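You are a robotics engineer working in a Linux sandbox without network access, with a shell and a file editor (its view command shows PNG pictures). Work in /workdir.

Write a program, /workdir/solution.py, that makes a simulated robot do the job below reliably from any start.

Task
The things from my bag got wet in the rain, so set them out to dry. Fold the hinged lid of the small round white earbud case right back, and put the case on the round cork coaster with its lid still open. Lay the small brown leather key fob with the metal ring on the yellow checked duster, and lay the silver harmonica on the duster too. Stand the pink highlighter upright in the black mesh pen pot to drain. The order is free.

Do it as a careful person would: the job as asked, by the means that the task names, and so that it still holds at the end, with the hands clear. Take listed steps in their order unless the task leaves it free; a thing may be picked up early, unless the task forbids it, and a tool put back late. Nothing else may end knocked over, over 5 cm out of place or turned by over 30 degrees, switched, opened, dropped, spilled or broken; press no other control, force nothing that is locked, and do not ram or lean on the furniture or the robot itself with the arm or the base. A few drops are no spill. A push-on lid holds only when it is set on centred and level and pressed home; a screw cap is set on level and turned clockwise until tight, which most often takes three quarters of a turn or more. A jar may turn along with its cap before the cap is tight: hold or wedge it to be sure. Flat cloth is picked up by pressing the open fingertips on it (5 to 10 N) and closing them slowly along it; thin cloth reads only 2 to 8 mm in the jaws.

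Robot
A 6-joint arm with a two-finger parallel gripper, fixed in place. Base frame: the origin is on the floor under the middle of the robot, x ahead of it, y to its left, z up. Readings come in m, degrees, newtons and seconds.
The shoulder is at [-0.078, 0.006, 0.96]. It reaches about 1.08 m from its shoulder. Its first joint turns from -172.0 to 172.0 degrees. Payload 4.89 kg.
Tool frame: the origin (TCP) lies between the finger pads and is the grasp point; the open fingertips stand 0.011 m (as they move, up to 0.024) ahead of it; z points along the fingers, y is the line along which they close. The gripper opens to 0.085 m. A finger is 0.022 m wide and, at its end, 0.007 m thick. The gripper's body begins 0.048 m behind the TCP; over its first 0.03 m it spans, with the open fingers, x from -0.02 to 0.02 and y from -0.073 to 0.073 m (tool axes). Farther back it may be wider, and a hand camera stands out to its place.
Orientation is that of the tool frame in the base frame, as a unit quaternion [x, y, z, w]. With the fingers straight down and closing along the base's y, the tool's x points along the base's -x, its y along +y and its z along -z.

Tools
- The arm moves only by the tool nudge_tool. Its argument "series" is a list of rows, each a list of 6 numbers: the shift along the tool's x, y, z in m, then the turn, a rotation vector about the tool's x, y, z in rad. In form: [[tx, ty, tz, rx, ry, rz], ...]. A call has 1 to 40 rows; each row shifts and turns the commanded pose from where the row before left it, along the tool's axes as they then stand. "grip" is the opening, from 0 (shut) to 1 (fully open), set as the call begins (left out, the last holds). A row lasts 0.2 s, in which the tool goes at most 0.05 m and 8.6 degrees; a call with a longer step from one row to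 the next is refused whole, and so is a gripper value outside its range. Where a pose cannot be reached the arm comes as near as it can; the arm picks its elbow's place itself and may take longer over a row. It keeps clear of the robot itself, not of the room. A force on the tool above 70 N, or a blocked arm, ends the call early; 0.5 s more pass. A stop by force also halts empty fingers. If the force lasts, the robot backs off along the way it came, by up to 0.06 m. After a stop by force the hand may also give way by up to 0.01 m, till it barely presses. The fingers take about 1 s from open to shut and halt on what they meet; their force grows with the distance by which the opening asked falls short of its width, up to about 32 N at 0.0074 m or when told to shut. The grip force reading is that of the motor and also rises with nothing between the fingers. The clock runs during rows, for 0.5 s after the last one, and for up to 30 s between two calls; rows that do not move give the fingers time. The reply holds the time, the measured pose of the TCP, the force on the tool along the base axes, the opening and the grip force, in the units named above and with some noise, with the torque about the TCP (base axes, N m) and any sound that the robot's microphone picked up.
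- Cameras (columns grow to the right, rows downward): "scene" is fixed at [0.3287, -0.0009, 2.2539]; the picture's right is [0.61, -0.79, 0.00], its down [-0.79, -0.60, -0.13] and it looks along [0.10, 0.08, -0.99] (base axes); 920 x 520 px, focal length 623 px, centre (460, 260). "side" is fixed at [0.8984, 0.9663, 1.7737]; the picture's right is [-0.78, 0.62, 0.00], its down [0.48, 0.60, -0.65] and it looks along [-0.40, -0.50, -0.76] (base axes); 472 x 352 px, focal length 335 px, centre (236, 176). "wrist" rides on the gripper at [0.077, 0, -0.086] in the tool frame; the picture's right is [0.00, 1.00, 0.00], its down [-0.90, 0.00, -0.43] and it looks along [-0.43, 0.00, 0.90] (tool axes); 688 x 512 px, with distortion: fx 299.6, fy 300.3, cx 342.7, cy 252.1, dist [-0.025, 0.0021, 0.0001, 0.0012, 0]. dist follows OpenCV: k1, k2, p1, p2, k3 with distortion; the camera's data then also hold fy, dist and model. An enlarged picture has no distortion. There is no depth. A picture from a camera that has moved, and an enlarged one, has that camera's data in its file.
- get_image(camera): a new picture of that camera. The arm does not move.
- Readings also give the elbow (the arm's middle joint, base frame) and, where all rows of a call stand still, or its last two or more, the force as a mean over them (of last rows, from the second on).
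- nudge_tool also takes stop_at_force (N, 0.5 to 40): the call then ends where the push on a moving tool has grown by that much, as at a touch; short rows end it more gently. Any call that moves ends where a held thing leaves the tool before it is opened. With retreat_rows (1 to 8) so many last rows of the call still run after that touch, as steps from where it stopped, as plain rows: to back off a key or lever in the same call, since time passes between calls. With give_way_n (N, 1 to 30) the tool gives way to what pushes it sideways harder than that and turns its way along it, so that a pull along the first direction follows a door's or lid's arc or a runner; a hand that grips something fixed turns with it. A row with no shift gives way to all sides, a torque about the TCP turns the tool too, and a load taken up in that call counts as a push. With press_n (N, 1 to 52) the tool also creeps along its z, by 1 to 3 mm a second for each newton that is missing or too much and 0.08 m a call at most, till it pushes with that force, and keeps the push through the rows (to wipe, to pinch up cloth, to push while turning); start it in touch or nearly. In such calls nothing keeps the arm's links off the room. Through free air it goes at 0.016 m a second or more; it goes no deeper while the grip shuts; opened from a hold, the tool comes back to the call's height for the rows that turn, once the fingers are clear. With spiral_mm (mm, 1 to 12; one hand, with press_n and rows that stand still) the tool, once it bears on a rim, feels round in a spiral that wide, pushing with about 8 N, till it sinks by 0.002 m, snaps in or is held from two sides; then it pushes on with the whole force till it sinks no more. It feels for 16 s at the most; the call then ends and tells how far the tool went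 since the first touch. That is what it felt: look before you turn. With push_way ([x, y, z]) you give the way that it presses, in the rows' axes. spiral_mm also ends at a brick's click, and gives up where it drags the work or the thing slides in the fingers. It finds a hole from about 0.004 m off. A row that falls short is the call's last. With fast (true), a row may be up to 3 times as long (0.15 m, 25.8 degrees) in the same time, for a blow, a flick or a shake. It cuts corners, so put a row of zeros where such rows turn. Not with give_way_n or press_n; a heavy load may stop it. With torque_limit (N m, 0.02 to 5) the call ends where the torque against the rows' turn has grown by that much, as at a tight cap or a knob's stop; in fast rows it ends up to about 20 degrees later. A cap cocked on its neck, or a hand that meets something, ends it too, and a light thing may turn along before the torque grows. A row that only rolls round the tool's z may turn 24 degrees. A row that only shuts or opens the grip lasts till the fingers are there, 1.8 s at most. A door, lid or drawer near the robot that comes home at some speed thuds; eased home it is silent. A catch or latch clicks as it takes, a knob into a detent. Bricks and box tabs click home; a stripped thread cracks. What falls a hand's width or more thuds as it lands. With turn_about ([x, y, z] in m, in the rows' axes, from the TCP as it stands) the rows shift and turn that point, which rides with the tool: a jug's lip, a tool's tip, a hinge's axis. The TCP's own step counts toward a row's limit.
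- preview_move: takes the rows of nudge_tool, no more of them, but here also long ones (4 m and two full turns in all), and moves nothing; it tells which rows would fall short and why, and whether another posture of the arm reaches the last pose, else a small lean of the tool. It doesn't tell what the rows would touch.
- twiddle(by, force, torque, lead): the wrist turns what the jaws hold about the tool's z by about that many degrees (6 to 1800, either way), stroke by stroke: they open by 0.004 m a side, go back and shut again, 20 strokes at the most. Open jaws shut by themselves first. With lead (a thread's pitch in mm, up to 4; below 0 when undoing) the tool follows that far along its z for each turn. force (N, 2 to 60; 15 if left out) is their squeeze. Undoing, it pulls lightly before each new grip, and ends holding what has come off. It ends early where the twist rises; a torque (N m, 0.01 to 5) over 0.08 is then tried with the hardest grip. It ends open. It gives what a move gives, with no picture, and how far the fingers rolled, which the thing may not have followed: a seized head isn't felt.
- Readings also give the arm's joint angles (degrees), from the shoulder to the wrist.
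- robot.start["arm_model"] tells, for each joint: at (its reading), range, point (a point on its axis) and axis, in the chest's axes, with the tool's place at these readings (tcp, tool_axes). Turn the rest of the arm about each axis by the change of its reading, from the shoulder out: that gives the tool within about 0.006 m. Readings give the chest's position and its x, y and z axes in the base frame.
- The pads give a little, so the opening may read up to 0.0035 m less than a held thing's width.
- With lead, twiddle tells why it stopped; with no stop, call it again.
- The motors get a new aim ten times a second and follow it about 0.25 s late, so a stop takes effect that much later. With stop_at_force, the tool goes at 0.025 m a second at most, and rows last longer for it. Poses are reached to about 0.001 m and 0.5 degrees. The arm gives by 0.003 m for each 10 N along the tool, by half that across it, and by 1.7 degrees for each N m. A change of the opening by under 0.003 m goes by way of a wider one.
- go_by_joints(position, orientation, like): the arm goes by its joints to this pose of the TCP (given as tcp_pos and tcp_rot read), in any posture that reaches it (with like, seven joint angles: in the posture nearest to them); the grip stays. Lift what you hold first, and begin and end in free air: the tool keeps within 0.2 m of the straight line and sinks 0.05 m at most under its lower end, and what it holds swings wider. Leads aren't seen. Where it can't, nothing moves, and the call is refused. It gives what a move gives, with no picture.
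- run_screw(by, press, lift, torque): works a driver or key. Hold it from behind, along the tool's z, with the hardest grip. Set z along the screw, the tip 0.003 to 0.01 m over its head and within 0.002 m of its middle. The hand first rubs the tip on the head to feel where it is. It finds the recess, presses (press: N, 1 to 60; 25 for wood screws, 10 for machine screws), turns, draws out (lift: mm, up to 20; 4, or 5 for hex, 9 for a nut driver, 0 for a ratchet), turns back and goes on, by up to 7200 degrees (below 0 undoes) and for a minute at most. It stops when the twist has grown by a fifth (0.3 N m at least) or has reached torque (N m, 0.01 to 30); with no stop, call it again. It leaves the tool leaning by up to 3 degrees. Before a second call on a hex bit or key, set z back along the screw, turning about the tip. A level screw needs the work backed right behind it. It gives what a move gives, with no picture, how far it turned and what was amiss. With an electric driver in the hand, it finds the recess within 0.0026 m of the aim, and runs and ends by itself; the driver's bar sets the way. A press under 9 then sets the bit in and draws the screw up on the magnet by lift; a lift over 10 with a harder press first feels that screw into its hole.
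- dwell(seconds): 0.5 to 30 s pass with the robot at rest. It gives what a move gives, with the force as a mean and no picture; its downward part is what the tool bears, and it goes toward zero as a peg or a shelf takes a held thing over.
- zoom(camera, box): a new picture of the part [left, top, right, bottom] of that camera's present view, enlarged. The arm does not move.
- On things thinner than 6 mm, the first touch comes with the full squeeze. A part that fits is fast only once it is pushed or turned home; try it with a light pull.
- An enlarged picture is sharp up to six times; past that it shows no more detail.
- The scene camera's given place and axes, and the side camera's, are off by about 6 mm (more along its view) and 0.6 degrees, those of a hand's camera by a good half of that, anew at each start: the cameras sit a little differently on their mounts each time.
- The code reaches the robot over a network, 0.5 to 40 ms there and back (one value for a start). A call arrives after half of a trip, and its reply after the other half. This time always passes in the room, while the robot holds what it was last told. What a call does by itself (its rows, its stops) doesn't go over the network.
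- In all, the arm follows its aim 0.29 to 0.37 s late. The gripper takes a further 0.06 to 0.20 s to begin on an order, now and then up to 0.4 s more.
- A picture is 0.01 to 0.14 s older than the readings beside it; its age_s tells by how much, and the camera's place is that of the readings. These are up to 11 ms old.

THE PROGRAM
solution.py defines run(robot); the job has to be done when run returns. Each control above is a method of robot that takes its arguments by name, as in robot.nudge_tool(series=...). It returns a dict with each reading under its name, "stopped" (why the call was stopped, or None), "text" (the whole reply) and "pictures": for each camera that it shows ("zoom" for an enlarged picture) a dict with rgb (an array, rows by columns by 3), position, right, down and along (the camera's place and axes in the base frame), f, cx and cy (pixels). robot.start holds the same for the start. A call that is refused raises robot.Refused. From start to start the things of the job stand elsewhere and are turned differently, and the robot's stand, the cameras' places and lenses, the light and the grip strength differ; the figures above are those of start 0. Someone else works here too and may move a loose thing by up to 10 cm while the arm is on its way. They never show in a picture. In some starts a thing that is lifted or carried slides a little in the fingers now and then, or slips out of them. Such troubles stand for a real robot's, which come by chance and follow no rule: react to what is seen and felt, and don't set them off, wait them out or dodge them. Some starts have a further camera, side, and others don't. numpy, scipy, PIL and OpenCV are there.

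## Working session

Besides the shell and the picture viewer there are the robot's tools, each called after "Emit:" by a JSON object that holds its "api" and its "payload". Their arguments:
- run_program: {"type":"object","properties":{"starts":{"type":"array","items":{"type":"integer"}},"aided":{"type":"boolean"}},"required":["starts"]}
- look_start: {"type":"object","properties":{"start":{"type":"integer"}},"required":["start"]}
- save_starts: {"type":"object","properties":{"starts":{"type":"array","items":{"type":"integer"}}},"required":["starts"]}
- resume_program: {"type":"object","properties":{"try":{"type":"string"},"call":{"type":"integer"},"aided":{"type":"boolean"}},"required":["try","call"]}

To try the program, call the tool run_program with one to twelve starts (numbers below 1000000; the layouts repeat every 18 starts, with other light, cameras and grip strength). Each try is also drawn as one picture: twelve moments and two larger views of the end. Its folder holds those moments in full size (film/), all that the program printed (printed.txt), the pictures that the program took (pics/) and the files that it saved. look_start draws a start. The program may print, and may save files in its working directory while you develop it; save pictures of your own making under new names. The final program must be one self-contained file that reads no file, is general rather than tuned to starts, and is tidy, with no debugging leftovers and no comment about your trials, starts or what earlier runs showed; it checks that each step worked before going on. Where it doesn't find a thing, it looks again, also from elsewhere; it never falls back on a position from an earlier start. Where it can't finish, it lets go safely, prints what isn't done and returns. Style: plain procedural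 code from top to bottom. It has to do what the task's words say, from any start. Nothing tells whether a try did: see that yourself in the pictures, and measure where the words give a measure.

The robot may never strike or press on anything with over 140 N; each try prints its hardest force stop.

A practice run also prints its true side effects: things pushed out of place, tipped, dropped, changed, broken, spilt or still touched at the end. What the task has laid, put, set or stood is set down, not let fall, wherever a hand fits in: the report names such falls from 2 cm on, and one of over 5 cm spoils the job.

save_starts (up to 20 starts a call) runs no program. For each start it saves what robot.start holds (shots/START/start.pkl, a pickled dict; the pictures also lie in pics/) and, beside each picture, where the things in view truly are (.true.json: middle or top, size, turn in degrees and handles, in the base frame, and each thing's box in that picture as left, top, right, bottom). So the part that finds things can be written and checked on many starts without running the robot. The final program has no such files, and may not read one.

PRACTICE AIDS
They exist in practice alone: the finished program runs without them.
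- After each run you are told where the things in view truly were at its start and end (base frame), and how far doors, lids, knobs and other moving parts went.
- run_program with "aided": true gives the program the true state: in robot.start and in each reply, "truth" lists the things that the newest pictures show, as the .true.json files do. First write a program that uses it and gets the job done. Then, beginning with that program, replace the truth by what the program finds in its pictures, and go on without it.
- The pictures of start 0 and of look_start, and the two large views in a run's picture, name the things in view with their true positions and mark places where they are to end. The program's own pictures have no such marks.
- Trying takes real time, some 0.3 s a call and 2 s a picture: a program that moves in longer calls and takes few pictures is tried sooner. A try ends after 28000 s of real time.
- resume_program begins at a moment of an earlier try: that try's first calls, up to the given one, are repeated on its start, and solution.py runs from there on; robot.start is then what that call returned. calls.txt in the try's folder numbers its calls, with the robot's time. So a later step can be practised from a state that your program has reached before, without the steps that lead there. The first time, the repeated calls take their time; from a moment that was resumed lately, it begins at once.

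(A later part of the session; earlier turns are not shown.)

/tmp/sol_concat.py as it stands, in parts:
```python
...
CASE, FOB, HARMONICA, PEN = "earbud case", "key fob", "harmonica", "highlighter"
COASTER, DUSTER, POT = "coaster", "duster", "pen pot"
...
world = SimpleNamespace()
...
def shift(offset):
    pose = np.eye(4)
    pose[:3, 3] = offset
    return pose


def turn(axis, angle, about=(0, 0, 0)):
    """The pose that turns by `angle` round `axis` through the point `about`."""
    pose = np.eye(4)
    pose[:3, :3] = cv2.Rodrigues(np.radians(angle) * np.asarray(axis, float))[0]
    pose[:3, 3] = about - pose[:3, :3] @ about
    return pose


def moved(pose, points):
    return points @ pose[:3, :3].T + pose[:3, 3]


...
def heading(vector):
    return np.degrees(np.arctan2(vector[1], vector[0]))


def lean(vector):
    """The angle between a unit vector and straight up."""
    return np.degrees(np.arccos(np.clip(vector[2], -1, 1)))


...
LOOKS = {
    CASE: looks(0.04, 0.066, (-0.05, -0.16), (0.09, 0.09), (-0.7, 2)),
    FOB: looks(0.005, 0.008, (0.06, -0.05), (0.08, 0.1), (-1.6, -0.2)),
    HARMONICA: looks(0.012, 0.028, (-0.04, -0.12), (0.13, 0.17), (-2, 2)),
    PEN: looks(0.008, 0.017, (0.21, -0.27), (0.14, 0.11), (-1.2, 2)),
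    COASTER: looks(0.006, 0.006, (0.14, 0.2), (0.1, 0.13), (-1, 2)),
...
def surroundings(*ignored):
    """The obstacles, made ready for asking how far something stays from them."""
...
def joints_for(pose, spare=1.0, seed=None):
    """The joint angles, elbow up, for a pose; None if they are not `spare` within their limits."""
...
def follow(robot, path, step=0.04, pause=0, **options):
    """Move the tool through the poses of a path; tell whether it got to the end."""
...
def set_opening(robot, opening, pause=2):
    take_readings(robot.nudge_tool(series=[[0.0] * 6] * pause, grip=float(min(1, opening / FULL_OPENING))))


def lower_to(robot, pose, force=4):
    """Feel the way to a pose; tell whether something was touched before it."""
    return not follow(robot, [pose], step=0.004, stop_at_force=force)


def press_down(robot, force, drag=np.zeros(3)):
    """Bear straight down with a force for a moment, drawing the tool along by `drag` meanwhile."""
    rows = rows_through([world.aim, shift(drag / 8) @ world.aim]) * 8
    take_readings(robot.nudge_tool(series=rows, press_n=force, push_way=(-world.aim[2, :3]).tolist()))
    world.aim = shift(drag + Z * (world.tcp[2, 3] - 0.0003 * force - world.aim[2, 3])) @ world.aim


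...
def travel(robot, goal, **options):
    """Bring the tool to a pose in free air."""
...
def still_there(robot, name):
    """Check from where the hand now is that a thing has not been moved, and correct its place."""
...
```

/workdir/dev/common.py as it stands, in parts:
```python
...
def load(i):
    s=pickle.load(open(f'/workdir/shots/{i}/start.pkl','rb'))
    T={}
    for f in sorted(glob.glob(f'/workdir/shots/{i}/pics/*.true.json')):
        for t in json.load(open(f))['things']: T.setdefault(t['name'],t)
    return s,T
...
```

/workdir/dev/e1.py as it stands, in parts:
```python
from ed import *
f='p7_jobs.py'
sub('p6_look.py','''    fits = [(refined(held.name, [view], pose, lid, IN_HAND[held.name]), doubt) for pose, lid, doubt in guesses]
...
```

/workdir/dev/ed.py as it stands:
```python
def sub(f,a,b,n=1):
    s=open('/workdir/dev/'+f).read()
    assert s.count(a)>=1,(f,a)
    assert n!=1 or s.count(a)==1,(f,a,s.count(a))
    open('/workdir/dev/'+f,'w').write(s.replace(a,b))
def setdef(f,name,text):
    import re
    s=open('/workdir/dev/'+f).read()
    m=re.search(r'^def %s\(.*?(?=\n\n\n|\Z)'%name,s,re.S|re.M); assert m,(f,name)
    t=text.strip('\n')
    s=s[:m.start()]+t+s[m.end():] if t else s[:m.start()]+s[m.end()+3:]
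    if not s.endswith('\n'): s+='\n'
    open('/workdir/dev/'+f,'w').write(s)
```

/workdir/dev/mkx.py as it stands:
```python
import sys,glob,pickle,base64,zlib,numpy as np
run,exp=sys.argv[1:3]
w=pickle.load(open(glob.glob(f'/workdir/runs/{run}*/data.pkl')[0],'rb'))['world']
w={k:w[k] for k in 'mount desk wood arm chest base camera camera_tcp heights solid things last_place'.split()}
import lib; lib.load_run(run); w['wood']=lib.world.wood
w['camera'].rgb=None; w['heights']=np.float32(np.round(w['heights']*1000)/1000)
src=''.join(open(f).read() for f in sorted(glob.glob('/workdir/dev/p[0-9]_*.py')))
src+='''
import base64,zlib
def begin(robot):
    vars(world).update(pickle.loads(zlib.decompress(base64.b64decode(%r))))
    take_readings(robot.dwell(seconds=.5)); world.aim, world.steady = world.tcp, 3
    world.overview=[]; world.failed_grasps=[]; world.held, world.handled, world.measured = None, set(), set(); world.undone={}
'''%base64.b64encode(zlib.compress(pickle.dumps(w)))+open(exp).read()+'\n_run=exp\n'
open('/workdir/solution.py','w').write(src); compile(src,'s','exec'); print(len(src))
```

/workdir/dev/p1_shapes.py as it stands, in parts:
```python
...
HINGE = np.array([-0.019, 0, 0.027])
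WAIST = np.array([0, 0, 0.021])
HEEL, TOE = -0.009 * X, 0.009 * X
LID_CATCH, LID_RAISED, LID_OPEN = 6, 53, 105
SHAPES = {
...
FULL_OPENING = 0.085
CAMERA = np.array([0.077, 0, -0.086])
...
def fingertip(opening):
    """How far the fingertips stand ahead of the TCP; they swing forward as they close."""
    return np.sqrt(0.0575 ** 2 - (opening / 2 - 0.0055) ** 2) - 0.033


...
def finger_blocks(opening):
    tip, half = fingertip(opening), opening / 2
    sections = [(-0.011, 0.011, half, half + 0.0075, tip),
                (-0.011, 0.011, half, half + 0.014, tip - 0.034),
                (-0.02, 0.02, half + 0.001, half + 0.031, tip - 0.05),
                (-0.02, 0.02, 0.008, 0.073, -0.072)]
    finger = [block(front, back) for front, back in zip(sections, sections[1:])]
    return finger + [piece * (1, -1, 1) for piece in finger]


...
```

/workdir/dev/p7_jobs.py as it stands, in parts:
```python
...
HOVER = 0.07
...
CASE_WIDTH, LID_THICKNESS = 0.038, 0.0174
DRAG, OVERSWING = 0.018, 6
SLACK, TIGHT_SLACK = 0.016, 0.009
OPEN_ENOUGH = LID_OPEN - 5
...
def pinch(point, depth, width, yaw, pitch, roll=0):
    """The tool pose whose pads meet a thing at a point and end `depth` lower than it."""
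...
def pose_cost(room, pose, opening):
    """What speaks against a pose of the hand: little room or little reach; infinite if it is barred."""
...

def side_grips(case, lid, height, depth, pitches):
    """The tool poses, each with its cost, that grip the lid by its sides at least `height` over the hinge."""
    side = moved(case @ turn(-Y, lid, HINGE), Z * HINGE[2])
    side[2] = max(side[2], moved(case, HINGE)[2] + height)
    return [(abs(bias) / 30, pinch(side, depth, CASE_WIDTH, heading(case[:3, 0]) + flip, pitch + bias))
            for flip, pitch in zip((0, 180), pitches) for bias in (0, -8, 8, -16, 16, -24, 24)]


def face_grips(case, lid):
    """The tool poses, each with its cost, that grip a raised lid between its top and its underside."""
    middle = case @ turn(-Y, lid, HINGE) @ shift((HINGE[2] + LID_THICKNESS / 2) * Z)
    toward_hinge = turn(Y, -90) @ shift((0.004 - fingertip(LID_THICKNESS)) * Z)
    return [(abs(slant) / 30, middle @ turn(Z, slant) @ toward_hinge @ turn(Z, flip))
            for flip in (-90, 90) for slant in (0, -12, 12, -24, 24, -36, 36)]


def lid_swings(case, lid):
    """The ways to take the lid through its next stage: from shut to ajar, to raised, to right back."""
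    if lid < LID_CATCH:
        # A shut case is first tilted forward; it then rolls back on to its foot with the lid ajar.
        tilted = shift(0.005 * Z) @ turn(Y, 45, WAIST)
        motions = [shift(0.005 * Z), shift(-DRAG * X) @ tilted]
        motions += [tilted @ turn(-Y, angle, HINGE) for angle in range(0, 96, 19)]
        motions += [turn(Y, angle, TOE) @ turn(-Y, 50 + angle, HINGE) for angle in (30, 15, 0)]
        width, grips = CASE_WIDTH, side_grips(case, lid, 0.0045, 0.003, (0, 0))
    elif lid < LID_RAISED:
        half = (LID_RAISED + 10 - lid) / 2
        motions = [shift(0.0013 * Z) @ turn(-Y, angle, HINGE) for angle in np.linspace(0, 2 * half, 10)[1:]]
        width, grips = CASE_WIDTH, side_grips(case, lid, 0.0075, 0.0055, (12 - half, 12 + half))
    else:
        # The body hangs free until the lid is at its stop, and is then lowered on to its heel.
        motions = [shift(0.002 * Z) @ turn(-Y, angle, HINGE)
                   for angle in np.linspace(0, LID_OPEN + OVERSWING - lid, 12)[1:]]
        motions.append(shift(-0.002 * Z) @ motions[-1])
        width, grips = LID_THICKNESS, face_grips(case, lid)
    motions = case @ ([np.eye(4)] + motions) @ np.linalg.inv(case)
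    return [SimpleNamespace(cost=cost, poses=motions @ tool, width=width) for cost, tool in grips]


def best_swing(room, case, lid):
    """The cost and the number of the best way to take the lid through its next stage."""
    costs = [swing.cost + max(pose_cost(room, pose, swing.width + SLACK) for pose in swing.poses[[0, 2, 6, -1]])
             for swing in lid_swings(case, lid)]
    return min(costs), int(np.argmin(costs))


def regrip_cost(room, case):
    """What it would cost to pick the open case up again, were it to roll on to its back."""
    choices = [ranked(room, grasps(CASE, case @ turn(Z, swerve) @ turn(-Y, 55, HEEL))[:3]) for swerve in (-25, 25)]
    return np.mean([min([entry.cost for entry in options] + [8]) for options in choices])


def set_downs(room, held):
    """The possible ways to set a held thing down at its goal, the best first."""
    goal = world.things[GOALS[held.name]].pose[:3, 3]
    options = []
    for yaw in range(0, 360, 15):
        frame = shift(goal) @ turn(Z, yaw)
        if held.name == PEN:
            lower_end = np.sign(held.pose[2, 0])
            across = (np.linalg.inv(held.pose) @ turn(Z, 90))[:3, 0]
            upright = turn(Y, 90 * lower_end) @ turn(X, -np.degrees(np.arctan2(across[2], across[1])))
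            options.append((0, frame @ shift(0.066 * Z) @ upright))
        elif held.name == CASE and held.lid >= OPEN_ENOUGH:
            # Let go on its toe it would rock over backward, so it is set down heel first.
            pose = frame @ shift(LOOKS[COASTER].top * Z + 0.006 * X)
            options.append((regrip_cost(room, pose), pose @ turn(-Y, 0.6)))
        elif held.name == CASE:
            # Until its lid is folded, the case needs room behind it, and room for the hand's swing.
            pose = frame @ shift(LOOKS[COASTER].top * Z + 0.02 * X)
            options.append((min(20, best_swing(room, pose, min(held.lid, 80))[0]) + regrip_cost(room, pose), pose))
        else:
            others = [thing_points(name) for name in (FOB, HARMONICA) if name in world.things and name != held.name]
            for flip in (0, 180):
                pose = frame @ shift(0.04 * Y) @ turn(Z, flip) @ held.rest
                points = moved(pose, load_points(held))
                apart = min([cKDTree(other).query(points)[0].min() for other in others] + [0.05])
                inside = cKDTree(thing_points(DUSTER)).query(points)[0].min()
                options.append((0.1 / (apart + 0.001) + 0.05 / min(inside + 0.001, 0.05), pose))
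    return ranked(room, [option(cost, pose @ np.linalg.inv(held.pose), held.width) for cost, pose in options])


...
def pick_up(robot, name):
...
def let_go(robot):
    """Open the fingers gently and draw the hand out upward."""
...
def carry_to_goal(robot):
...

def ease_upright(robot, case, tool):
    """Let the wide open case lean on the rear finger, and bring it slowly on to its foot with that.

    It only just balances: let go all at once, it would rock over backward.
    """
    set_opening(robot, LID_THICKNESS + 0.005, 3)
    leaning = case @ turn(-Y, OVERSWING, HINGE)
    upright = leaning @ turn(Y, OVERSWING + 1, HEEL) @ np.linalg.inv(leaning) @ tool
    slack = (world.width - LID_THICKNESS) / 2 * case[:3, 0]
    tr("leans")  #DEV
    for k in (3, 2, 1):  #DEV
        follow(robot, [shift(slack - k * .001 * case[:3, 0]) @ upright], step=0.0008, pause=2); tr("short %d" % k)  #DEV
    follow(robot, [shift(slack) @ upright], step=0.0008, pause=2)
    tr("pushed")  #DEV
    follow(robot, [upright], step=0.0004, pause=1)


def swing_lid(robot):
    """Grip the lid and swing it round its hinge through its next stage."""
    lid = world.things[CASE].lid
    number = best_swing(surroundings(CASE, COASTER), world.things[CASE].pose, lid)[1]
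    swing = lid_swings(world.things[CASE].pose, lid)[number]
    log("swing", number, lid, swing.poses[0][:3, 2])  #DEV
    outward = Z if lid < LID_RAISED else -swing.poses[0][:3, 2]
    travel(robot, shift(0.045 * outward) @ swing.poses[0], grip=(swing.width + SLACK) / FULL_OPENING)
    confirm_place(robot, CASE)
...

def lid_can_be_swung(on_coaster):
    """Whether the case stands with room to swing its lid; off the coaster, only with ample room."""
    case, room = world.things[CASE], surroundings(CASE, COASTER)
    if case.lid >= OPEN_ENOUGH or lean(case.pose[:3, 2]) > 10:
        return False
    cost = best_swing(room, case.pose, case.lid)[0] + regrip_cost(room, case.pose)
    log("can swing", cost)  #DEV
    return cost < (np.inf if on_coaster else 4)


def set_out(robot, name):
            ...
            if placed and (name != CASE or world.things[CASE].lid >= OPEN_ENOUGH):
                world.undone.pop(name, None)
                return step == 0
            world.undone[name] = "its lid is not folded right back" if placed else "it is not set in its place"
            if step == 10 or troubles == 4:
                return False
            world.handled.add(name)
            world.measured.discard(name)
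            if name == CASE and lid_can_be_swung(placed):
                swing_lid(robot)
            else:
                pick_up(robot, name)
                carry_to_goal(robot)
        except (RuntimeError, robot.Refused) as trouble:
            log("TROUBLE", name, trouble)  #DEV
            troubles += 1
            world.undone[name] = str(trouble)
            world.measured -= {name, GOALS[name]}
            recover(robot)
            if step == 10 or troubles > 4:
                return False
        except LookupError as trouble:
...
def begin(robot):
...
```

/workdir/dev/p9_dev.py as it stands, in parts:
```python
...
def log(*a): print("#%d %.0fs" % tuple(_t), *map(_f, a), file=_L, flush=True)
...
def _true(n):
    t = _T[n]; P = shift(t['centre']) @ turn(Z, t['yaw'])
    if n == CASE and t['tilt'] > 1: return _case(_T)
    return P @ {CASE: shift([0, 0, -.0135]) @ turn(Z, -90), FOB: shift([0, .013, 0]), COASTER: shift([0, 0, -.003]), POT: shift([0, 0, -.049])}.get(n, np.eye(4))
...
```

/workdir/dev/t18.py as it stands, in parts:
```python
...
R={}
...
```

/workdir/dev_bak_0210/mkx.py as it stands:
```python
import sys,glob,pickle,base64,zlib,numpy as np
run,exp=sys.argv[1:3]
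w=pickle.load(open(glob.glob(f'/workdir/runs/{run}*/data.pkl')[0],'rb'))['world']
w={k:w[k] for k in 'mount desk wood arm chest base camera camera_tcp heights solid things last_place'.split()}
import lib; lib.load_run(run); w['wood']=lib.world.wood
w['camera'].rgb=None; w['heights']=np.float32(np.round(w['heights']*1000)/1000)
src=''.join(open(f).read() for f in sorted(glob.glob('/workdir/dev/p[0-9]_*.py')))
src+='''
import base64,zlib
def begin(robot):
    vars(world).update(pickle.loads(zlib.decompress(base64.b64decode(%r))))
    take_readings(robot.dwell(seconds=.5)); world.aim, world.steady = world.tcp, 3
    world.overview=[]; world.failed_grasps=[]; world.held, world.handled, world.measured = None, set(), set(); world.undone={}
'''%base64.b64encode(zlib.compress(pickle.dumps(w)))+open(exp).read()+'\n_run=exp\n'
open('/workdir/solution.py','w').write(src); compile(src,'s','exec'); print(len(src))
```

```bash
cd /workdir/dev && cat > /tmp/e.py <<'E'
from ed import *
sub('p1_shapes.py','LID_CATCH, LID_RAISED, LID_OPEN = 6, 53, 105','LID_CATCH, LID_AJAR, LID_OPEN = 6, 24, 105')
setdef('p7_jobs.py','side_grips','''def lid_raisings(case, lid):
    """The ways to raise the lid by its sides till a finger fits under it: (cost, tool poses)."""
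    if lid < LID_CATCH:
        # A shut case is first tilted forward; it then rolls back on to its foot with the lid ajar.
        tilted = shift(0.005 * Z) @ turn(Y, 45, WAIST)
        motions = [np.eye(4), shift(0.005 * Z), shift(-DRAG * X) @ tilted]
        motions += [tilted @ turn(-Y, angle, HINGE) for angle in range(0, 86, 17)]
        motions += [turn(Y, angle, TOE) @ turn(-Y, 40 + angle, HINGE) for angle in (30, 15, 0)]
    else:
        motions = [turn(-Y, angle, HINGE) for angle in np.linspace(0, 36 - lid, 8)]
    motions = case @ motions @ np.linalg.inv(case)
    side = moved(case @ turn(-Y, lid, HINGE), Z * HINGE[2])
    side[2] = max(side[2], moved(case, HINGE)[2] + 0.0045)
    return [(abs(pitch) / 30, motions @ pinch(side, 0.003, CASE_WIDTH, heading(case[:3, 0]) + flip, pitch))
            for flip in (0, 180) for pitch in (0, -8, 8, -16, 16, -24, 24)]
''')
setdef('p7_jobs.py','face_grips','''def lid_foldings(case, lid):
    """The ways to fold the lid back, gripped between its top and its underside: (cost, tool poses)."""
    # The body hangs from the hinge, a little lifted, and leans back once the lid is at its stop.
    lids = [shift(0.0015 * Z) @ turn(-Y, angle, HINGE) for angle in np.linspace(lid, LID_OPEN + OVERSWING, 19)]
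    middles = case @ lids @ shift((HINGE[2] + LID_THICKNESS / 2) * Z)
    toward_hinge = turn(Y, -90) @ shift((0.002 - fingertip(LID_THICKNESS)) * Z)
    return [(abs(slant) / 20, middles @ turn(Z, slant) @ toward_hinge @ turn(Z, flip))
            for flip in (-90, 90) for slant in (0, -12, 12, -24, 24)]
''')
setdef('p7_jobs.py','lid_swings','')
setdef('p7_jobs.py','best_swing','''def best_swing(room, swings, opening):
    """The cost and the number of the best among some ways to swing the lid."""
    costs = [cost + max(pose_cost(room, pose, opening) for pose in poses[[0, 2, len(poses) // 2, -1]])
             for cost, poses in swings]
    return min(costs), int(np.argmin(costs))


def opening_cost(room, case, lid):
    """What the next step in opening the lid would cost, with the case in this pose."""
    if lid < LID_AJAR:
        return best_swing(room, lid_raisings(case, lid), CASE_WIDTH + SLACK)[0]
    return best_swing(room, lid_foldings(case, lid), LID_THICKNESS + SLACK)[0]
''')
setdef('p7_jobs.py','ease_upright','''def grip_lid(robot, swings, width, slack, squeeze):
    """Take hold of the lid for the best of its swings; give the tool poses of that swing."""
    lid = world.things[CASE].lid
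    ways = swings(world.things[CASE].pose, lid)
    number = best_swing(surroundings(CASE, COASTER), ways, width + SLACK)[1]
    log("swing", number, lid, ways[number][1][0][:3, 2], joints_for(ways[number][1][0]), joints_for(ways[number][1][-1]))  #DEV
    travel(robot, ways[number][1][0] @ shift(-0.045 * Z), grip=(width + slack) / FULL_OPENING)
    confirm_place(robot, CASE)
    poses = swings(world.things[CASE].pose, lid)[number][1]
    if lower_to(robot, poses[0]):
        raise RuntimeError("the fingers met something beside the lid")
    tr("inserted")  #DEV
    set_opening(robot, width + 0.004, 1)
    set_opening(robot, width - squeeze, 3)
    log("lid width", world.width)  #DEV
    tr("gripped")  #DEV
    if world.width < width - min(0.007, 0.7 * squeeze):
        raise RuntimeError("the fingers did not close on the lid")
    return poses


def raise_lid(robot):
    poses = grip_lid(robot, lid_raisings, CASE_WIDTH, SLACK, CASE_WIDTH)
    case = world.things[CASE]
    if case.lid < LID_CATCH:
        # Drawn along on its front, the body drags behind and so comes out of the lid's catch.
        follow(robot, poses[1:3], pause=1, stop_at_force=15)
        press_down(robot, 3)
        press_down(robot, 3, DRAG * case.pose[:3, 0])
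    follow(robot, poses[3:], pause=1, stop_at_force=15)
    let_go(robot)
''')
setdef('p7_jobs.py','swing_lid','''def fold_lid(robot):
    poses = grip_lid(robot, lid_foldings, LID_THICKNESS, TIGHT_SLACK, 0.005)
    if not follow(robot, poses[1:], pause=1, stop_at_force=15):
        raise RuntimeError("the hand met something while folding the lid")
    tr("swung")  #DEV
    # The open case only just balances: it is left leaning on the rear finger, which eases it upright.
    set_opening(robot, LID_THICKNESS + 0.005, 3)
    tr("leans")  #DEV
    case = world.things[CASE].pose
    leaning = case @ turn(-Y, OVERSWING, HINGE)
    upright = leaning @ turn(Y, OVERSWING, HEEL) @ np.linalg.inv(leaning) @ poses[-1]
    follow(robot, [shift((world.width - LID_THICKNESS) / 2 * case[:3, 0]) @ upright], step=0.0008, pause=2)
    tr("pushed")  #DEV
    follow(robot, [upright], step=0.0004, pause=1)
    set_opening(robot, LID_THICKNESS + SLACK)
    follow(robot, [upright @ shift(-HOVER * Z)], step=0.012)
''')
sub('p7_jobs.py','''        elif held.name == CASE and held.lid >= OPEN_ENOUGH:
            # Let go on its toe it would rock over backward, so it is set down heel first.
            pose = frame @ shift(LOOKS[COASTER].top * Z + 0.006 * X)
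            options.append((regrip_cost(room, pose), pose @ turn(-Y, 0.6)))
        elif held.name == CASE:
            # Until its lid is folded, the case needs room behind it, and room for the hand's swing.
            pose = frame @ shift(LOOKS[COASTER].top * Z + 0.02 * X)
            options.append((min(20, best_swing(room, pose, min(held.lid, 80))[0]) + regrip_cost(room, pose), pose))
''','''        elif held.name == CASE:
            # Let go on its toe it would rock over backward, so it is set down heel first.
            pose = frame @ shift(LOOKS[COASTER].top * Z + 0.008 * X)
            cost = sum(min(20, opening_cost(room, pose, lid)) for lid in {held.lid, max(held.lid, LID_AJAR)})
            options.append((cost + regrip_cost(room, pose) / 2, pose @ turn(-Y, 0.6)))
''')
setdef('p7_jobs.py','lid_can_be_swung','''def work_on(robot, name, placed):
    """Take the next step with a thing. The case is opened on the coaster, where it cannot roll far."""
    thing = world.things[name]
    if not placed or np.isinf(opening_cost(surroundings(CASE, COASTER), thing.pose, thing.lid)):
        pick_up(robot, name)
        carry_to_goal(robot)
    elif thing.lid < LID_AJAR:
        raise_lid(robot)
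    else:
        fold_lid(robot)
''')
sub('p7_jobs.py','''            if name == CASE and lid_can_be_swung(placed):
                swing_lid(robot)
            else:
                pick_up(robot, name)
                carry_to_goal(robot)
''','''            work_on(robot, name, placed)
''')
E
PYTHONPATH=. python3 /tmp/e.py
cat > x14.py <<'E'
def exp(robot):
    global tr, confirm_place
    begin(robot); rng=np.random.default_rng(1)
    def tr(tag):
        r=robot.get_image(camera="wrist"); t=_T[CASE]; P=_true(CASE); l=_T[CASE+' lid']
        log('X',tag,'t',t['tilt'],t['centre'],t['yaw'],'l',l['now'],'w',world.width,t['call']==_t[0])
        return SimpleNamespace(pose=P,lid=l['now'])
    def confirm_place(r,n):
        c=world.things[n]; log(still_there(r,n)); world.things[n]=c
    def see(tag,noise=1):
        c=tr(tag)
        if lean(c.pose[:3,2])<10: c.pose[2,3]=.756
        e=rng.uniform(-.0018,.0018,3)*(1,1,.6)*noise; c.pose=shift(e)@c.pose@turn(Z,noise*rng.uniform(-3,3)); c.lid+=noise*rng.uniform(-2,2)
        if noise: log('X noise',c.pose[:3,:3].T@e*1000)
        world.things[CASE]=c; return c
    for k in range(7):
        c=see('NOW')
        if lean(c.pose[:3,2])>10: return
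        log(opening_cost(surroundings(CASE,COASTER),c.pose,c.lid))
        fold_lid(robot); c=see('RESULT',0)
        if lean(c.pose[:3,2])>10: return
        W=lid_foldings(c.pose,(30,27,25)[k%3]); P=W[best_swing(surroundings(CASE,COASTER),W,.033)[1]][1][::-1][1:]
        follow(robot,[P[0]@shift(-.04*Z),P[0]],step=.01); set_opening(robot,.0214,1); set_opening(robot,.012,3)
        follow(robot,list(P[1:])+[shift(-.0015*Z)@P[-1]],pause=1); set_opening(robot,.0225,4); follow(robot,[world.aim@shift(-.045*Z)],step=.005)
E
python3 mkx.py 021_start43 x14.py
```

```text
166273
```

Emit:
{"api": "resume_program", "payload": {"try": "021_start43", "call": 295, "aided": true}}

```text
start 43: the program ran to its end; ended at 443 s after 20 calls; force stops 0; side effects: none; picture: runs/037_start43/film.png
truly, at the start (base frame, m): earbud case lid middle [0.332, 0.757, 0.796], turned to 29.7 degrees (shut 0.0, open 105.0); earbud case middle [0.326, 0.756, 0.767], turned -84.0 degrees; coaster middle [0.471, 0.402, 0.753], turned 98.0 degrees; key fob middle [0.498, 0.831, 0.756], turned -47.0 degrees; duster middle [0.449, 0.225, 0.751], its own corners [[0.338, 0.105, 0.751], [0.553, 0.11, 0.753], [0.551, 0.329, 0.753], [0.336, 0.325, 0.752]], 100% lying open; harmonica middle [0.541, 0.542, 0.76], turned 52.0 degrees; highlighter middle [0.452, 0.595, 0.758], turned -109.0 degrees; pen pot middle [0.683, 0.511, 0.799], turned -74.0 degrees; main fader middle [0.628, 0.238, 0.802], slid to 0.0 (shut 0.0, open 0.06); computer fader middle [0.628, 0.3, 0.802], slid to 0.0 (shut 0.0, open 0.06); aa battery middle [0.602, 0.15, 0.757], turned 70.0 degrees; keyboard fader middle [0.628, 0.344, 0.802], slid to 0.0 (shut 0.0, open 0.06); aa battery middle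 [0.633, 0.138, 0.757], turned 95.0 degrees; microphone fader middle [0.628, 0.388, 0.802], slid to 0.0 (shut 0.0, open 0.06); right charger spring middle [0.645, 0.03, 0.771], slid to -0.0 (shut 0.0, open 0.004); crumpled paper middle [0.606, -0.013, 0.769], turned 0.0 degrees
truly, at the end (base frame, m): earbud case lid middle [0.485, 0.406, 0.769], turned to 83.4 degrees (shut 0.0, open 105.0); earbud case middle [0.445, 0.403, 0.771], turned -84.0 degrees; coaster middle [0.471, 0.403, 0.753], turned 97.0 degrees; key fob middle [0.458, 0.199, 0.754], turned -165.0 degrees; duster middle [0.449, 0.225, 0.751], its own corners [[0.338, 0.105, 0.751], [0.553, 0.11, 0.753], [0.551, 0.329, 0.753], [0.336, 0.325, 0.752]], 100% lying open; harmonica middle [0.445, 0.266, 0.761], turned 0.0 degrees; highlighter middle [0.681, 0.511, 0.815], turned -56.0 degrees; pen pot middle [0.683, 0.511, 0.799], turned -73.0 degrees; microphone fader middle [0.628, 0.388, 0.802], slid to 0.0 (shut 0.0, open 0.06); keyboard fader middle [0.628, 0.344, 0.802], slid to 0.0 (shut 0.0, open 0.06); computer fader middle [0.628, 0.3, 0.802], slid to 0.0 (shut 0.0, open 0.06); main fader middle [0.628, 0.238, 0.802], slid to 0.0 (shut 0.0, open 0.06); microphone gain knob middle [0.742, 0.388, 0.803], turned to -135.0 degrees (shut -135.0, open 135.0); keyboard gain knob middle [0.742, 0.344, 0.803], turned to -135.0 degrees (shut -135.0, open 135.0); mixer middle [0.72, 0.31, 0.772], turned -90.0 degrees; computer gain knob middle [0.742, 0.3, 0.803], turned to -135.0 degrees (shut -135.0, open 135.0)
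truly, parts that move: earbud case lid turns from 0 (shut) to 105 (open) degrees: 29.7 at the start, 19.4 to 86.8 on the way, 83.4 at the end; main fader slides from 0 (shut) to 60 (open) mm: 0 at the start, 0 to 0 on the way, 0 at the end; computer fader slides from 0 (shut) to 60 (open) mm: 0 at the start, 0 to 0 on the way, 0 at the end; keyboard fader slides from 0 (shut) to 60 (open) mm: 0 at the start, 0 to 0 on the way, 0 at the end; microphone fader slides from 0 (shut) to 60 (open) mm: 0 at the start, 0 to 0 on the way, 0 at the end; right charger spring slides from 0 (shut) to 4 (open) mm: -0 at the start, -0 to -0 on the way, -0 at the end; microphone gain knob turns from -135 (shut) to 135 (open) degrees: -135 at the start, -135 to -135 on the way, -135 at the end; keyboard gain knob turns from -135 (shut) to 135 (open) degrees: -135 at the start, -135 to -135 on the way, -135 at the end
```

```bash
cd /workdir/runs; d=$(ls -d 037*); cut -c1-170 $d/log.txt | grep -v "lid width"
```

```text
#2 413s X NOW t 0 [0.449, 0.402, 0.77] -90 l 29.8 w 0.0537 True
#2 413s X noise [-0.1187,-1.6179,-0.7686]
#2 413s 0.9217
#2 413s swing 5 29.05 [0.8733,0.0411,-0.4855] [48.9,48.4,0.0,128.1,227.7,129.2,-63.1] [26.7,34.0,0.0,92.7,107.3,81.6,-67.5]
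#5 421s fit earbud case [0.4503,0.4021,0.7552] -179.6 lean 0 lid 30.88 around 0.00 score 0.75 colour 0.33 ERR [1.3,0.1,-1.3] 0.4 tilt 0 lid 29.8
#5 421s True
#7 424s X inserted t 1 [0.452, 0.402, 0.769] -90 l 29.8 w 0.026 True
#10 428s X gripped t 8 [0.453, 0.402, 0.771] -90 l 19.4 w 0.0172 True
#11 432s MOVED earbud case [0.453, 0.402, 0.771] -90 [0.444, 0.401, 0.772] -87 23 last seen 10 tcp [0.4351,0.4029,0.8118]
#12 432s X swung t 23 [0.444, 0.401, 0.772] -87 l 86.8 w 0.0172 True
#14 434s X leans t 26 [0.445, 0.401, 0.772] -87 l 86.8 w 0.0221 True
#15 438s MOVED earbud case [0.445, 0.401, 0.772] -87 [0.438, 0.401, 0.772] -88 29 last seen 14 tcp [0.4916,0.4058,0.8197]
#16 438s X pushed t 29 [0.438, 0.401, 0.772] -88 l 86.5 w 0.0221 True
#17 440s MOVED earbud case [0.438, 0.401, 0.772] -88 [0.445, 0.403, 0.771] -84 58 last seen 16 tcp [0.4814,0.4045,0.8218]
#20 443s X RESULT t 58 [0.445, 0.403, 0.771] -84 l 83.4 w 0.033 True
#20 443s cpu 3.112 undone {} {'harmonica': ([0.445, 0.266, 0.761], 0), 'key fob': ([0.458, 0.199, 0.754], 1), 'highlighter': ([0.681, 0.511, 0.815], 90), 'earbud case': (
```

```bash
cd /workdir/runs/037_start43/pics; ls; python3 - <<'E'
import cv2,glob,numpy as np
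fs=sorted(glob.glob('*wrist.png'))
ims=[cv2.resize(cv2.imread(f)[230:470,220:470],None,fx=2,fy=2,interpolation=cv2.INTER_CUBIC) for f in fs[2:5]]
z=cv2.imread(glob.glob('*zoom.png')[0]); ims=[cv2.resize(z,(640,480))]+ims[:2]
cv2.imwrite('/tmp/s.png',np.hstack(ims))
E
```

```text
331_wrist.json
331_wrist.png
334_zoom.json
334_zoom.png
336_wrist.json
336_wrist.png
339_wrist.json
339_wrist.png
342_wrist.json
342_wrist.png
344_wrist.json
344_wrist.png
346_wrist.json
346_wrist.png
350_wrist.json
350_wrist.png
```

View /tmp/s.png

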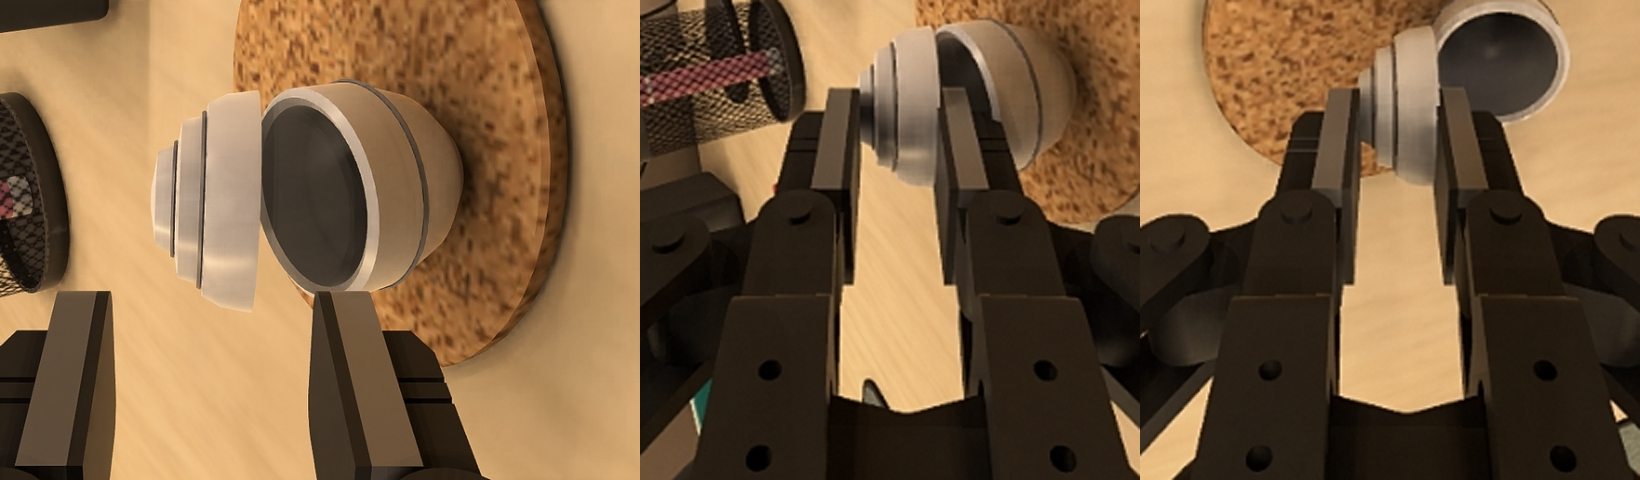

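```bash
cd /workdir/dev && cat > /tmp/e.py <<'E'
from ed import *
sub('p1_shapes.py','LID_CATCH, LID_AJAR, LID_OPEN = 6, 24, 105','LID_CATCH, LID_AJAR, LID_RAISED, LID_OPEN = 6, 39, 46, 105')
sub('p1_shapes.py','''                (-0.011, 0.011, half, half + 0.014, tip - 0.034),''','''                (-0.011, 0.011, half, half + 0.0135, tip - 0.009),
                (-0.011, 0.011, half, half + 0.014, tip - 0.034),''')
setdef('p7_jobs.py','lid_raisings','''def lid_raisings(case, lid):
    """The ways to raise the lid by its sides till a finger fits under it: (cost, tool poses)."""
    if lid < LID_CATCH:
        # A shut case is first tilted forward; it then rolls back on to its foot with the lid ajar.
        tilted = shift(0.005 * Z) @ turn(Y, 45, WAIST)
        motions = [np.eye(4), shift(0.005 * Z), shift(-DRAG * X) @ tilted]
        motions += [tilted @ turn(-Y, angle, HINGE) for angle in range(0, 96, 19)]
        motions += [turn(Y, angle, TOE) @ turn(-Y, LID_RAISED + angle, HINGE) for angle in (30, 15, 0)]
        height, depth = 0.0045, 0.003
    else:
        motions = [turn(-Y, angle, HINGE) for angle in np.linspace(0, LID_RAISED - lid, 8)]
        motions.append(shift(0.001 * Z) @ motions[-1])
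        height, depth = 0.0075, 0.0055
    motions = case @ motions @ np.linalg.inv(case)
    side = moved(case @ turn(-Y, lid, HINGE), Z * HINGE[2])
    side[2] = max(side[2], moved(case, HINGE)[2] + height)
    return [(abs(pitch) / 30, motions @ pinch(side, depth, CASE_WIDTH, heading(case[:3, 0]) + flip, pitch))
            for flip in (0, 180) for pitch in (0, -8, 8, -16, 16, -24, 24)]
''')
setdef('p7_jobs.py','raise_lid','''def raise_lid(robot):
    shut = world.things[CASE].lid < LID_CATCH
    poses = grip_lid(robot, lid_raisings, CASE_WIDTH, SLACK, CASE_WIDTH if shut else 0.005)
    if shut:
        # Drawn along on its front, the body drags behind and so comes out of the lid's catch.
        follow(robot, poses[1:3], pause=1, stop_at_force=15)
        press_down(robot, 3)
        press_down(robot, 3, DRAG * world.things[CASE].pose[:3, 0])
    follow(robot, poses[3 if shut else 1:], pause=1, stop_at_force=15)
    tr("raised")  #DEV
    let_go(robot)
''')
s=open('x14.py').read().replace("        log(opening_cost","        raise_lid(robot); c=see('RAISED')\n        if lean(c.pose[:3,2])>10: return\n        log(opening_cost")
s=s[:s.index("        W=lid_foldings")]+'''        T=lid_raisings(c.pose,30)[5][1][0]
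        P=[shift(.0013*Z)@c.pose@turn(-Y,a-30,HINGE)@np.linalg.inv(c.pose)@T for a in np.linspace(c.lid,28,12)]
        travel(robot,shift(.045*Z)@P[0],grip=.054/.085); lower_to(robot,P[0]); set_opening(robot,.042,1); set_opening(robot,.033,3)
        follow(robot,P[1:],pause=1); let_go(robot)
'''
open('x14.py','w').write(s)
E
PYTHONPATH=. python3 /tmp/e.py; python3 mkx.py 021_start43 x14.py
```

```text
166623
```

Emit:
{"api": "resume_program", "payload": {"try": "021_start43", "call": 295, "aided": true}}

```text
start 43: the program ran to its end; ended at 461 s after 34 calls; force stops 0; side effects: none; picture: runs/038_start43/film.png
truly, at the start (base frame, m): earbud case lid middle [0.332, 0.757, 0.796], turned to 29.7 degrees (shut 0.0, open 105.0); earbud case middle [0.326, 0.756, 0.767], turned -84.0 degrees; coaster middle [0.471, 0.402, 0.753], turned 98.0 degrees; key fob middle [0.498, 0.831, 0.756], turned -47.0 degrees; duster middle [0.449, 0.225, 0.751], its own corners [[0.338, 0.105, 0.751], [0.553, 0.11, 0.753], [0.551, 0.329, 0.753], [0.336, 0.325, 0.752]], 100% lying open; harmonica middle [0.541, 0.542, 0.76], turned 52.0 degrees; highlighter middle [0.452, 0.595, 0.758], turned -109.0 degrees; pen pot middle [0.683, 0.511, 0.799], turned -74.0 degrees; main fader middle [0.628, 0.238, 0.802], slid to 0.0 (shut 0.0, open 0.06); computer fader middle [0.628, 0.3, 0.802], slid to 0.0 (shut 0.0, open 0.06); aa battery middle [0.602, 0.15, 0.757], turned 70.0 degrees; keyboard fader middle [0.628, 0.344, 0.802], slid to 0.0 (shut 0.0, open 0.06); aa battery middle [0.633, 0.138, 0.757], turned 95.0 degrees; microphone fader middle [0.628, 0.388, 0.802], slid to 0.0 (shut 0.0, open 0.06); right charger spring middle [0.645, 0.03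, 0.771], slid to -0.0 (shut 0.0, open 0.004); crumpled paper middle [0.606, -0.013, 0.769], turned 0.0 degrees
truly, at the end (base frame, m): earbud case lid middle [0.498, 0.409, 0.769], turned to 97.3 degrees (shut 0.0, open 105.0); earbud case middle [0.456, 0.408, 0.771], turned -87.0 degrees; coaster middle [0.471, 0.403, 0.753], turned 97.0 degrees; key fob middle [0.458, 0.199, 0.754], turned -165.0 degrees; duster middle [0.449, 0.225, 0.751], its own corners [[0.338, 0.105, 0.751], [0.553, 0.11, 0.753], [0.551, 0.329, 0.753], [0.336, 0.325, 0.752]], 100% lying open; harmonica middle [0.445, 0.266, 0.761], turned 0.0 degrees; highlighter middle [0.681, 0.511, 0.815], turned -56.0 degrees; pen pot middle [0.683, 0.511, 0.799], turned -73.0 degrees; microphone fader middle [0.628, 0.388, 0.802], slid to 0.0 (shut 0.0, open 0.06); keyboard fader middle [0.628, 0.344, 0.802], slid to 0.0 (shut 0.0, open 0.06); computer fader middle [0.628, 0.3, 0.802], slid to 0.0 (shut 0.0, open 0.06); main fader middle [0.628, 0.238, 0.802], slid to 0.0 (shut 0.0, open 0.06); microphone gain knob middle [0.742, 0.388, 0.803], turned to -135.0 degrees (shut -135.0, open 135.0); keyboard gain knob middle [0.742, 0.344, 0.803], turned to -135.0 degrees (shut -135.0, open 135.0); mixer middle [0.72, 0.31, 0.772], turned -90.0 degrees; computer gain knob middle [0.742, 0.3, 0.803], turned to -135.0 degrees (shut -135.0, open 135.0)
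truly, parts that move: earbud case lid turns from 0 (shut) to 105 (open) degrees: 29.7 at the start, 28.3 to 98.5 on the way, 97.3 at the end; main fader slides from 0 (shut) to 60 (open) mm: 0 at the start, 0 to 0 on the way, 0 at the end; computer fader slides from 0 (shut) to 60 (open) mm: 0 at the start, 0 to 0 on the way, 0 at the end; keyboard fader slides from 0 (shut) to 60 (open) mm: 0 at the start, 0 to 0 on the way, 0 at the end; microphone fader slides from 0 (shut) to 60 (open) mm: 0 at the start, 0 to 0 on the way, 0 at the end; right charger spring slides from 0 (shut) to 4 (open) mm: -0 at the start, -0 to -0 on the way, -0 at the end; microphone gain knob turns from -135 (shut) to 135 (open) degrees: -135 at the start, -135 to -135 on the way, -135 at the end; keyboard gain knob turns from -135 (shut) to 135 (open) degrees: -135 at the start, -135 to -135 on the way, -135 at the end
```

```bash
cd /workdir/runs; d=$(ls -d 038*); cat $d/log.txt | grep -v "lid width\|s True\| swing " | sed 's/fit earbud.*around/fit/; s/ True$//; s/^#[0-9]* [0-9]*s //'
```

```text
X NOW t 0 [0.449, 0.402, 0.77] -90 l 29.8 w 0.0537
X noise [-0.1187,-1.6179,-0.7686]
fit 0.00 score 0.77 colour 0.56 ERR [0.3,-0.8,-1.3] -0.6 tilt 0 lid 29.8
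X inserted t 0 [0.449, 0.402, 0.77] -90 l 29.8 w 0.0531
X gripped t 0 [0.449, 0.404, 0.77] -90 l 28.3 w 0.0377
X raised t 3 [0.449, 0.403, 0.77] -90 l 42.7 w 0.0377
X RAISED t 0 [0.448, 0.403, 0.77] -90 l 42.6 w 0.0535
X noise [0.2699,-1.1811,-0.1961]
0.916
fit 0.00 score 0.75 colour 0.35 ERR [1.0,0.2,-0.7] 0.6 tilt 0 lid 42.6
X inserted t 0 [0.448, 0.403, 0.77] -90 l 42.6 w 0.0264
X gripped t 2 [0.449, 0.403, 0.77] -90 l 37.7 w 0.0178
X swung t 12 [0.444, 0.404, 0.771] -90 l 98.5 w 0.0173
X leans t 16 [0.444, 0.404, 0.771] -90 l 98.4 w 0.0229
X pushed t 9 [0.44, 0.404, 0.771] -91 l 98.4 w 0.0229
MOVED earbud case [0.443, 0.405, 0.772] -90 [0.456, 0.408, 0.771] -87 52 last seen 32 tcp [0.4822,0.4048,0.8229]
X RESULT t 52 [0.456, 0.408, 0.771] -87 l 97.3 w 0.0335
cpu 4.26 undone {} {'harmonica': ([0.445, 0.266, 0.761], 0), 'key fob': ([0.458, 0.199, 0.754], 1), 'highlighter': ([0.681, 0.511, 0.815], 90), 'earbud case': ([0.456, 0.408, 0.771], 52)}
```

```bash
cd /workdir/dev; grep -n "X \|swing" ../runs/038_start43/log.txt | cut -c1-170; cat > /tmp/a.py <<'E'
from lib import *
import json,re
fs=sorted(glob.glob('/workdir/runs/038_start43/pics/*wrist.json'))
L=[l for l in open('/workdir/runs/038_start43/log.txt') if ' X ' in l and 'noise' not in l]
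Rc=np.array([[0,1,0],[-.9,0,-.43],[-.43,0,.9]]).T; Rc/=np.linalg.norm(Rc,axis=0)
for f,l in zip(fs,L):
    j=json.load(open(f)); A=np.c_[j['right'],j['down'],j['along']]; R=A@Rc.T; p=j['position']-R@CAMERA
    m=re.search(r'X (\w+) t (\d+) (\[.*?\]) \S+ l (\S+)',l); c=np.array(eval(m[3]))
    P=shift(c)@turn(Z,180)@turn(-Y,float(m[2]))@shift(-.0135*Z)@turn(-Y,float(m[4]),HINGE)@shift(.0357*Z)
    print(m[1],p,R[:,2],'lid in tool',(R.T@(P[:3,3]-p)*1000).round(1))
E
PYTHONPATH=. python3 /tmp/a.py
```

```text
1:#2 413s X NOW t 0 [0.449, 0.402, 0.77] -90 l 29.8 w 0.0537 True
2:#2 413s X noise [-0.1187,-1.6179,-0.7686]
3:#2 413s swing 0 29.05 [-0.0,0.0,-1.0] [32.1,25.7,0.0,112.4,138.1,90.0,29.4] [28.5,30.3,0.0,100.4,115.3,82.7,24.8]
6:#7 420s X inserted t 0 [0.449, 0.402, 0.77] -90 l 29.8 w 0.0531 True
8:#10 423s X gripped t 0 [0.449, 0.404, 0.77] -90 l 28.3 w 0.0377 True
9:#12 425s X raised t 3 [0.449, 0.403, 0.77] -90 l 42.7 w 0.0377 True
10:#16 431s X RAISED t 0 [0.448, 0.403, 0.77] -90 l 42.6 w 0.0535 True
11:#16 431s X noise [0.2699,-1.1811,-0.1961]
13:#16 431s swing 5 40.71 [0.758,0.0039,-0.6522] [46.5,38.0,0.0,128.9,205.7,123.2,-55.7] [26.3,33.5,0.0,93.4,107.9,81.0,-65.5]
16:#21 442s X inserted t 0 [0.448, 0.403, 0.77] -90 l 42.6 w 0.0264 True
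18:#24 445s X gripped t 2 [0.449, 0.403, 0.77] -90 l 37.7 w 0.0178 True
19:#26 450s X swung t 12 [0.444, 0.404, 0.771] -90 l 98.5 w 0.0173 True
20:#28 452s X leans t 16 [0.444, 0.404, 0.771] -90 l 98.4 w 0.0229 True
21:#30 455s X pushed t 9 [0.44, 0.404, 0.771] -91 l 98.4 w 0.0229 True
23:#34 461s X RESULT t 52 [0.456, 0.408, 0.771] -87 l 97.3 w 0.0335 TrueTraceback (most recent call last):
  File "/tmp/a.py", line 1, in <module>
    from lib import *
  File "/workdir/dev/lib.py", line 3, in <module>
    exec(compile(src,'sol','exec'))
    ~~~~^^^^^^^^^^^^^^^^^^^^^^^^^^^
  File "sol", line 15, in <module>
    def V(d):
ModuleNotFoundError: No module named 'cv2'
```

```bash
cd /workdir/dev; python3 - < /tmp/a.py
```

```text
NOW [0.4488 0.4013 0.8552] [ 0.0041  0.004  -1.0001] lid in tool [-6.9  0.5 54.8]
inserted [0.449  0.4035 0.8084] [-0.0006 -0.0054 -1.    ] lid in tool [-6.8 -1.8  7.9]
gripped [0.449  0.4035 0.8084] [-0.0005 -0.0053 -1.    ] lid in tool [-6.4  0.2  8.3]
raised [0.4584 0.4033 0.8123] [-0.2919 -0.0168 -0.9563] lid in tool [-6.1 -0.4  8.8]
RAISED [0.4584 0.4034 0.8826] [-0.2918 -0.0169 -0.9563] lid in tool [-23.8  -0.1  76.2]
inserted [0.4407 0.402  0.8184] [ 0.7583  0.005  -0.652 ] lid in tool [-0.9  0.  24. ]
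gripped [0.4407 0.402  0.8184] [ 0.7583  0.005  -0.652 ] lid in tool [-0.8  0.5 25. ]
swung [0.4896 0.4033 0.8187] [-0.3569 -0.004  -0.9341] lid in tool [-0.8  0.3 25.5]
leans [0.4896 0.4032 0.8187] [-0.3566 -0.0041 -0.9342] lid in tool [-0.9 -2.1 27.3]
pushed [0.4796 0.403  0.8222] [-0.2613 -0.0039 -0.9652] lid in tool [-1.1 -2.1 25.7]
RESULT [0.501  0.4028 0.889 ] [-0.2605 -0.0032 -0.9654] lid in tool [ -5.4 -30.1 118.6]
```

```bash
cd /workdir/dev && cat > /tmp/e.py <<'E'
from ed import *
sub('p7_jobs.py','''    lids = [shift(0.0015 * Z) @ turn(-Y, angle, HINGE) for angle in np.linspace(lid, LID_OPEN + OVERSWING, 19)]
''','''    lids = np.array([turn(-Y, angle, HINGE) for angle in np.linspace(lid + 2, LID_OPEN + OVERSWING, 19)])
    lids[1:, 2, 3] += LIFT
''')
sub('p7_jobs.py','DRAG, OVERSWING = 0.018, 6','DRAG, LIFT, OVERSWING = 0.018, 0.004, 5')
sub('p1_shapes.py','6, 39, 46, 105','6, 39, 48, 105')
s=open('x14.py').read().replace("        raise_lid(robot); c=see('RAISED')\n","        LIFT=(4,6,8,3,5,2,7)[k]/1000; log('LIFT',LIFT)\n        if c.lid<39: raise_lid(robot); c=see('RAISED')\n").replace("global tr,","global LIFT, tr,").replace("c.lid,28,12","c.lid,48,12").replace("log(still_there(r,n));","")
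open('x14.py','w').write(s)
E
python3 - < /tmp/e.py; python3 mkx.py 021_start43 x14.py
```

```text
166709
```

Emit:
{"api": "resume_program", "payload": {"try": "021_start43", "call": 295, "aided": true}}

```text
start 43: the program ran to its end; ended at 706 s after 167 calls; force stops 0; side effects: none; picture: runs/039_start43/film.png
truly, at the start (base frame, m): earbud case lid middle [0.332, 0.757, 0.796], turned to 29.7 degrees (shut 0.0, open 105.0); earbud case middle [0.326, 0.756, 0.767], turned -84.0 degrees; coaster middle [0.471, 0.402, 0.753], turned 98.0 degrees; key fob middle [0.498, 0.831, 0.756], turned -47.0 degrees; duster middle [0.449, 0.225, 0.751], its own corners [[0.338, 0.105, 0.751], [0.553, 0.11, 0.753], [0.551, 0.329, 0.753], [0.336, 0.325, 0.752]], 100% lying open; harmonica middle [0.541, 0.542, 0.76], turned 52.0 degrees; highlighter middle [0.452, 0.595, 0.758], turned -109.0 degrees; pen pot middle [0.683, 0.511, 0.799], turned -74.0 degrees; main fader middle [0.628, 0.238, 0.802], slid to 0.0 (shut 0.0, open 0.06); computer fader middle [0.628, 0.3, 0.802], slid to 0.0 (shut 0.0, open 0.06); aa battery middle [0.602, 0.15, 0.757], turned 70.0 degrees; keyboard fader middle [0.628, 0.344, 0.802], slid to 0.0 (shut 0.0, open 0.06); aa battery middle [0.633, 0.138, 0.757], turned 95.0 degrees; microphone fader middle [0.628, 0.388, 0.802], slid to 0.0 (shut 0.0, open 0.06); right charger spring middle [0.645, 0.03, 0.771], slid to -0.0 (shut 0.0, open 0.004); crumpled paper middle [0.606, -0.013, 0.769], turned 0.0 degrees
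truly, at the end (base frame, m): earbud case lid middle [0.49, 0.408, 0.769], turned to 104.1 degrees (shut 0.0, open 105.0); earbud case middle [0.448, 0.41, 0.772], turned -93.0 degrees; coaster middle [0.47, 0.403, 0.753], turned 97.0 degrees; key fob middle [0.458, 0.199, 0.754], turned -165.0 degrees; duster middle [0.449, 0.225, 0.751], its own corners [[0.338, 0.105, 0.751], [0.553, 0.11, 0.753], [0.551, 0.329, 0.753], [0.336, 0.325, 0.752]], 100% lying open; harmonica middle [0.445, 0.266, 0.761], turned 0.0 degrees; highlighter middle [0.681, 0.511, 0.815], turned -56.0 degrees; pen pot middle [0.683, 0.511, 0.799], turned -73.0 degrees; microphone fader middle [0.628, 0.388, 0.802], slid to 0.0 (shut 0.0, open 0.06); keyboard fader middle [0.628, 0.344, 0.802], slid to 0.0 (shut 0.0, open 0.06); computer fader middle [0.628, 0.3, 0.802], slid to 0.0 (shut 0.0, open 0.06); main fader middle [0.628, 0.238, 0.802], slid to 0.0 (shut 0.0, open 0.06); microphone gain knob middle [0.742, 0.388, 0.803], turned to -135.0 degrees (shut -135.0, open 135.0); keyboard gain knob middle [0.742, 0.344, 0.803], turned to -135.0 degrees (shut -135.0, open 135.0); mixer middle [0.72, 0.31, 0.772], turned -90.0 degrees; computer gain knob middle [0.742, 0.3, 0.803], turned to -135.0 degrees (shut -135.0, open 135.0)
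truly, parts that move: earbud case lid turns from 0 (shut) to 105 (open) degrees: 29.7 at the start, 28.4 to 105 on the way, 104.1 at the end; main fader slides from 0 (shut) to 60 (open) mm: 0 at the start, 0 to 0 on the way, 0 at the end; computer fader slides from 0 (shut) to 60 (open) mm: 0 at the start, 0 to 0 on the way, 0 at the end; keyboard fader slides from 0 (shut) to 60 (open) mm: 0 at the start, 0 to 0 on the way, 0 at the end; microphone fader slides from 0 (shut) to 60 (open) mm: 0 at the start, 0 to 0 on the way, 0 at the end; right charger spring slides from 0 (shut) to 4 (open) mm: -0 at the start, -0 to -0 on the way, -0 at the end; microphone gain knob turns from -135 (shut) to 135 (open) degrees: -135 at the start, -135 to -135 on the way, -135 at the end; keyboard gain knob turns from -135 (shut) to 135 (open) degrees: -135 at the start, -135 to -135 on the way, -135 at the end
```

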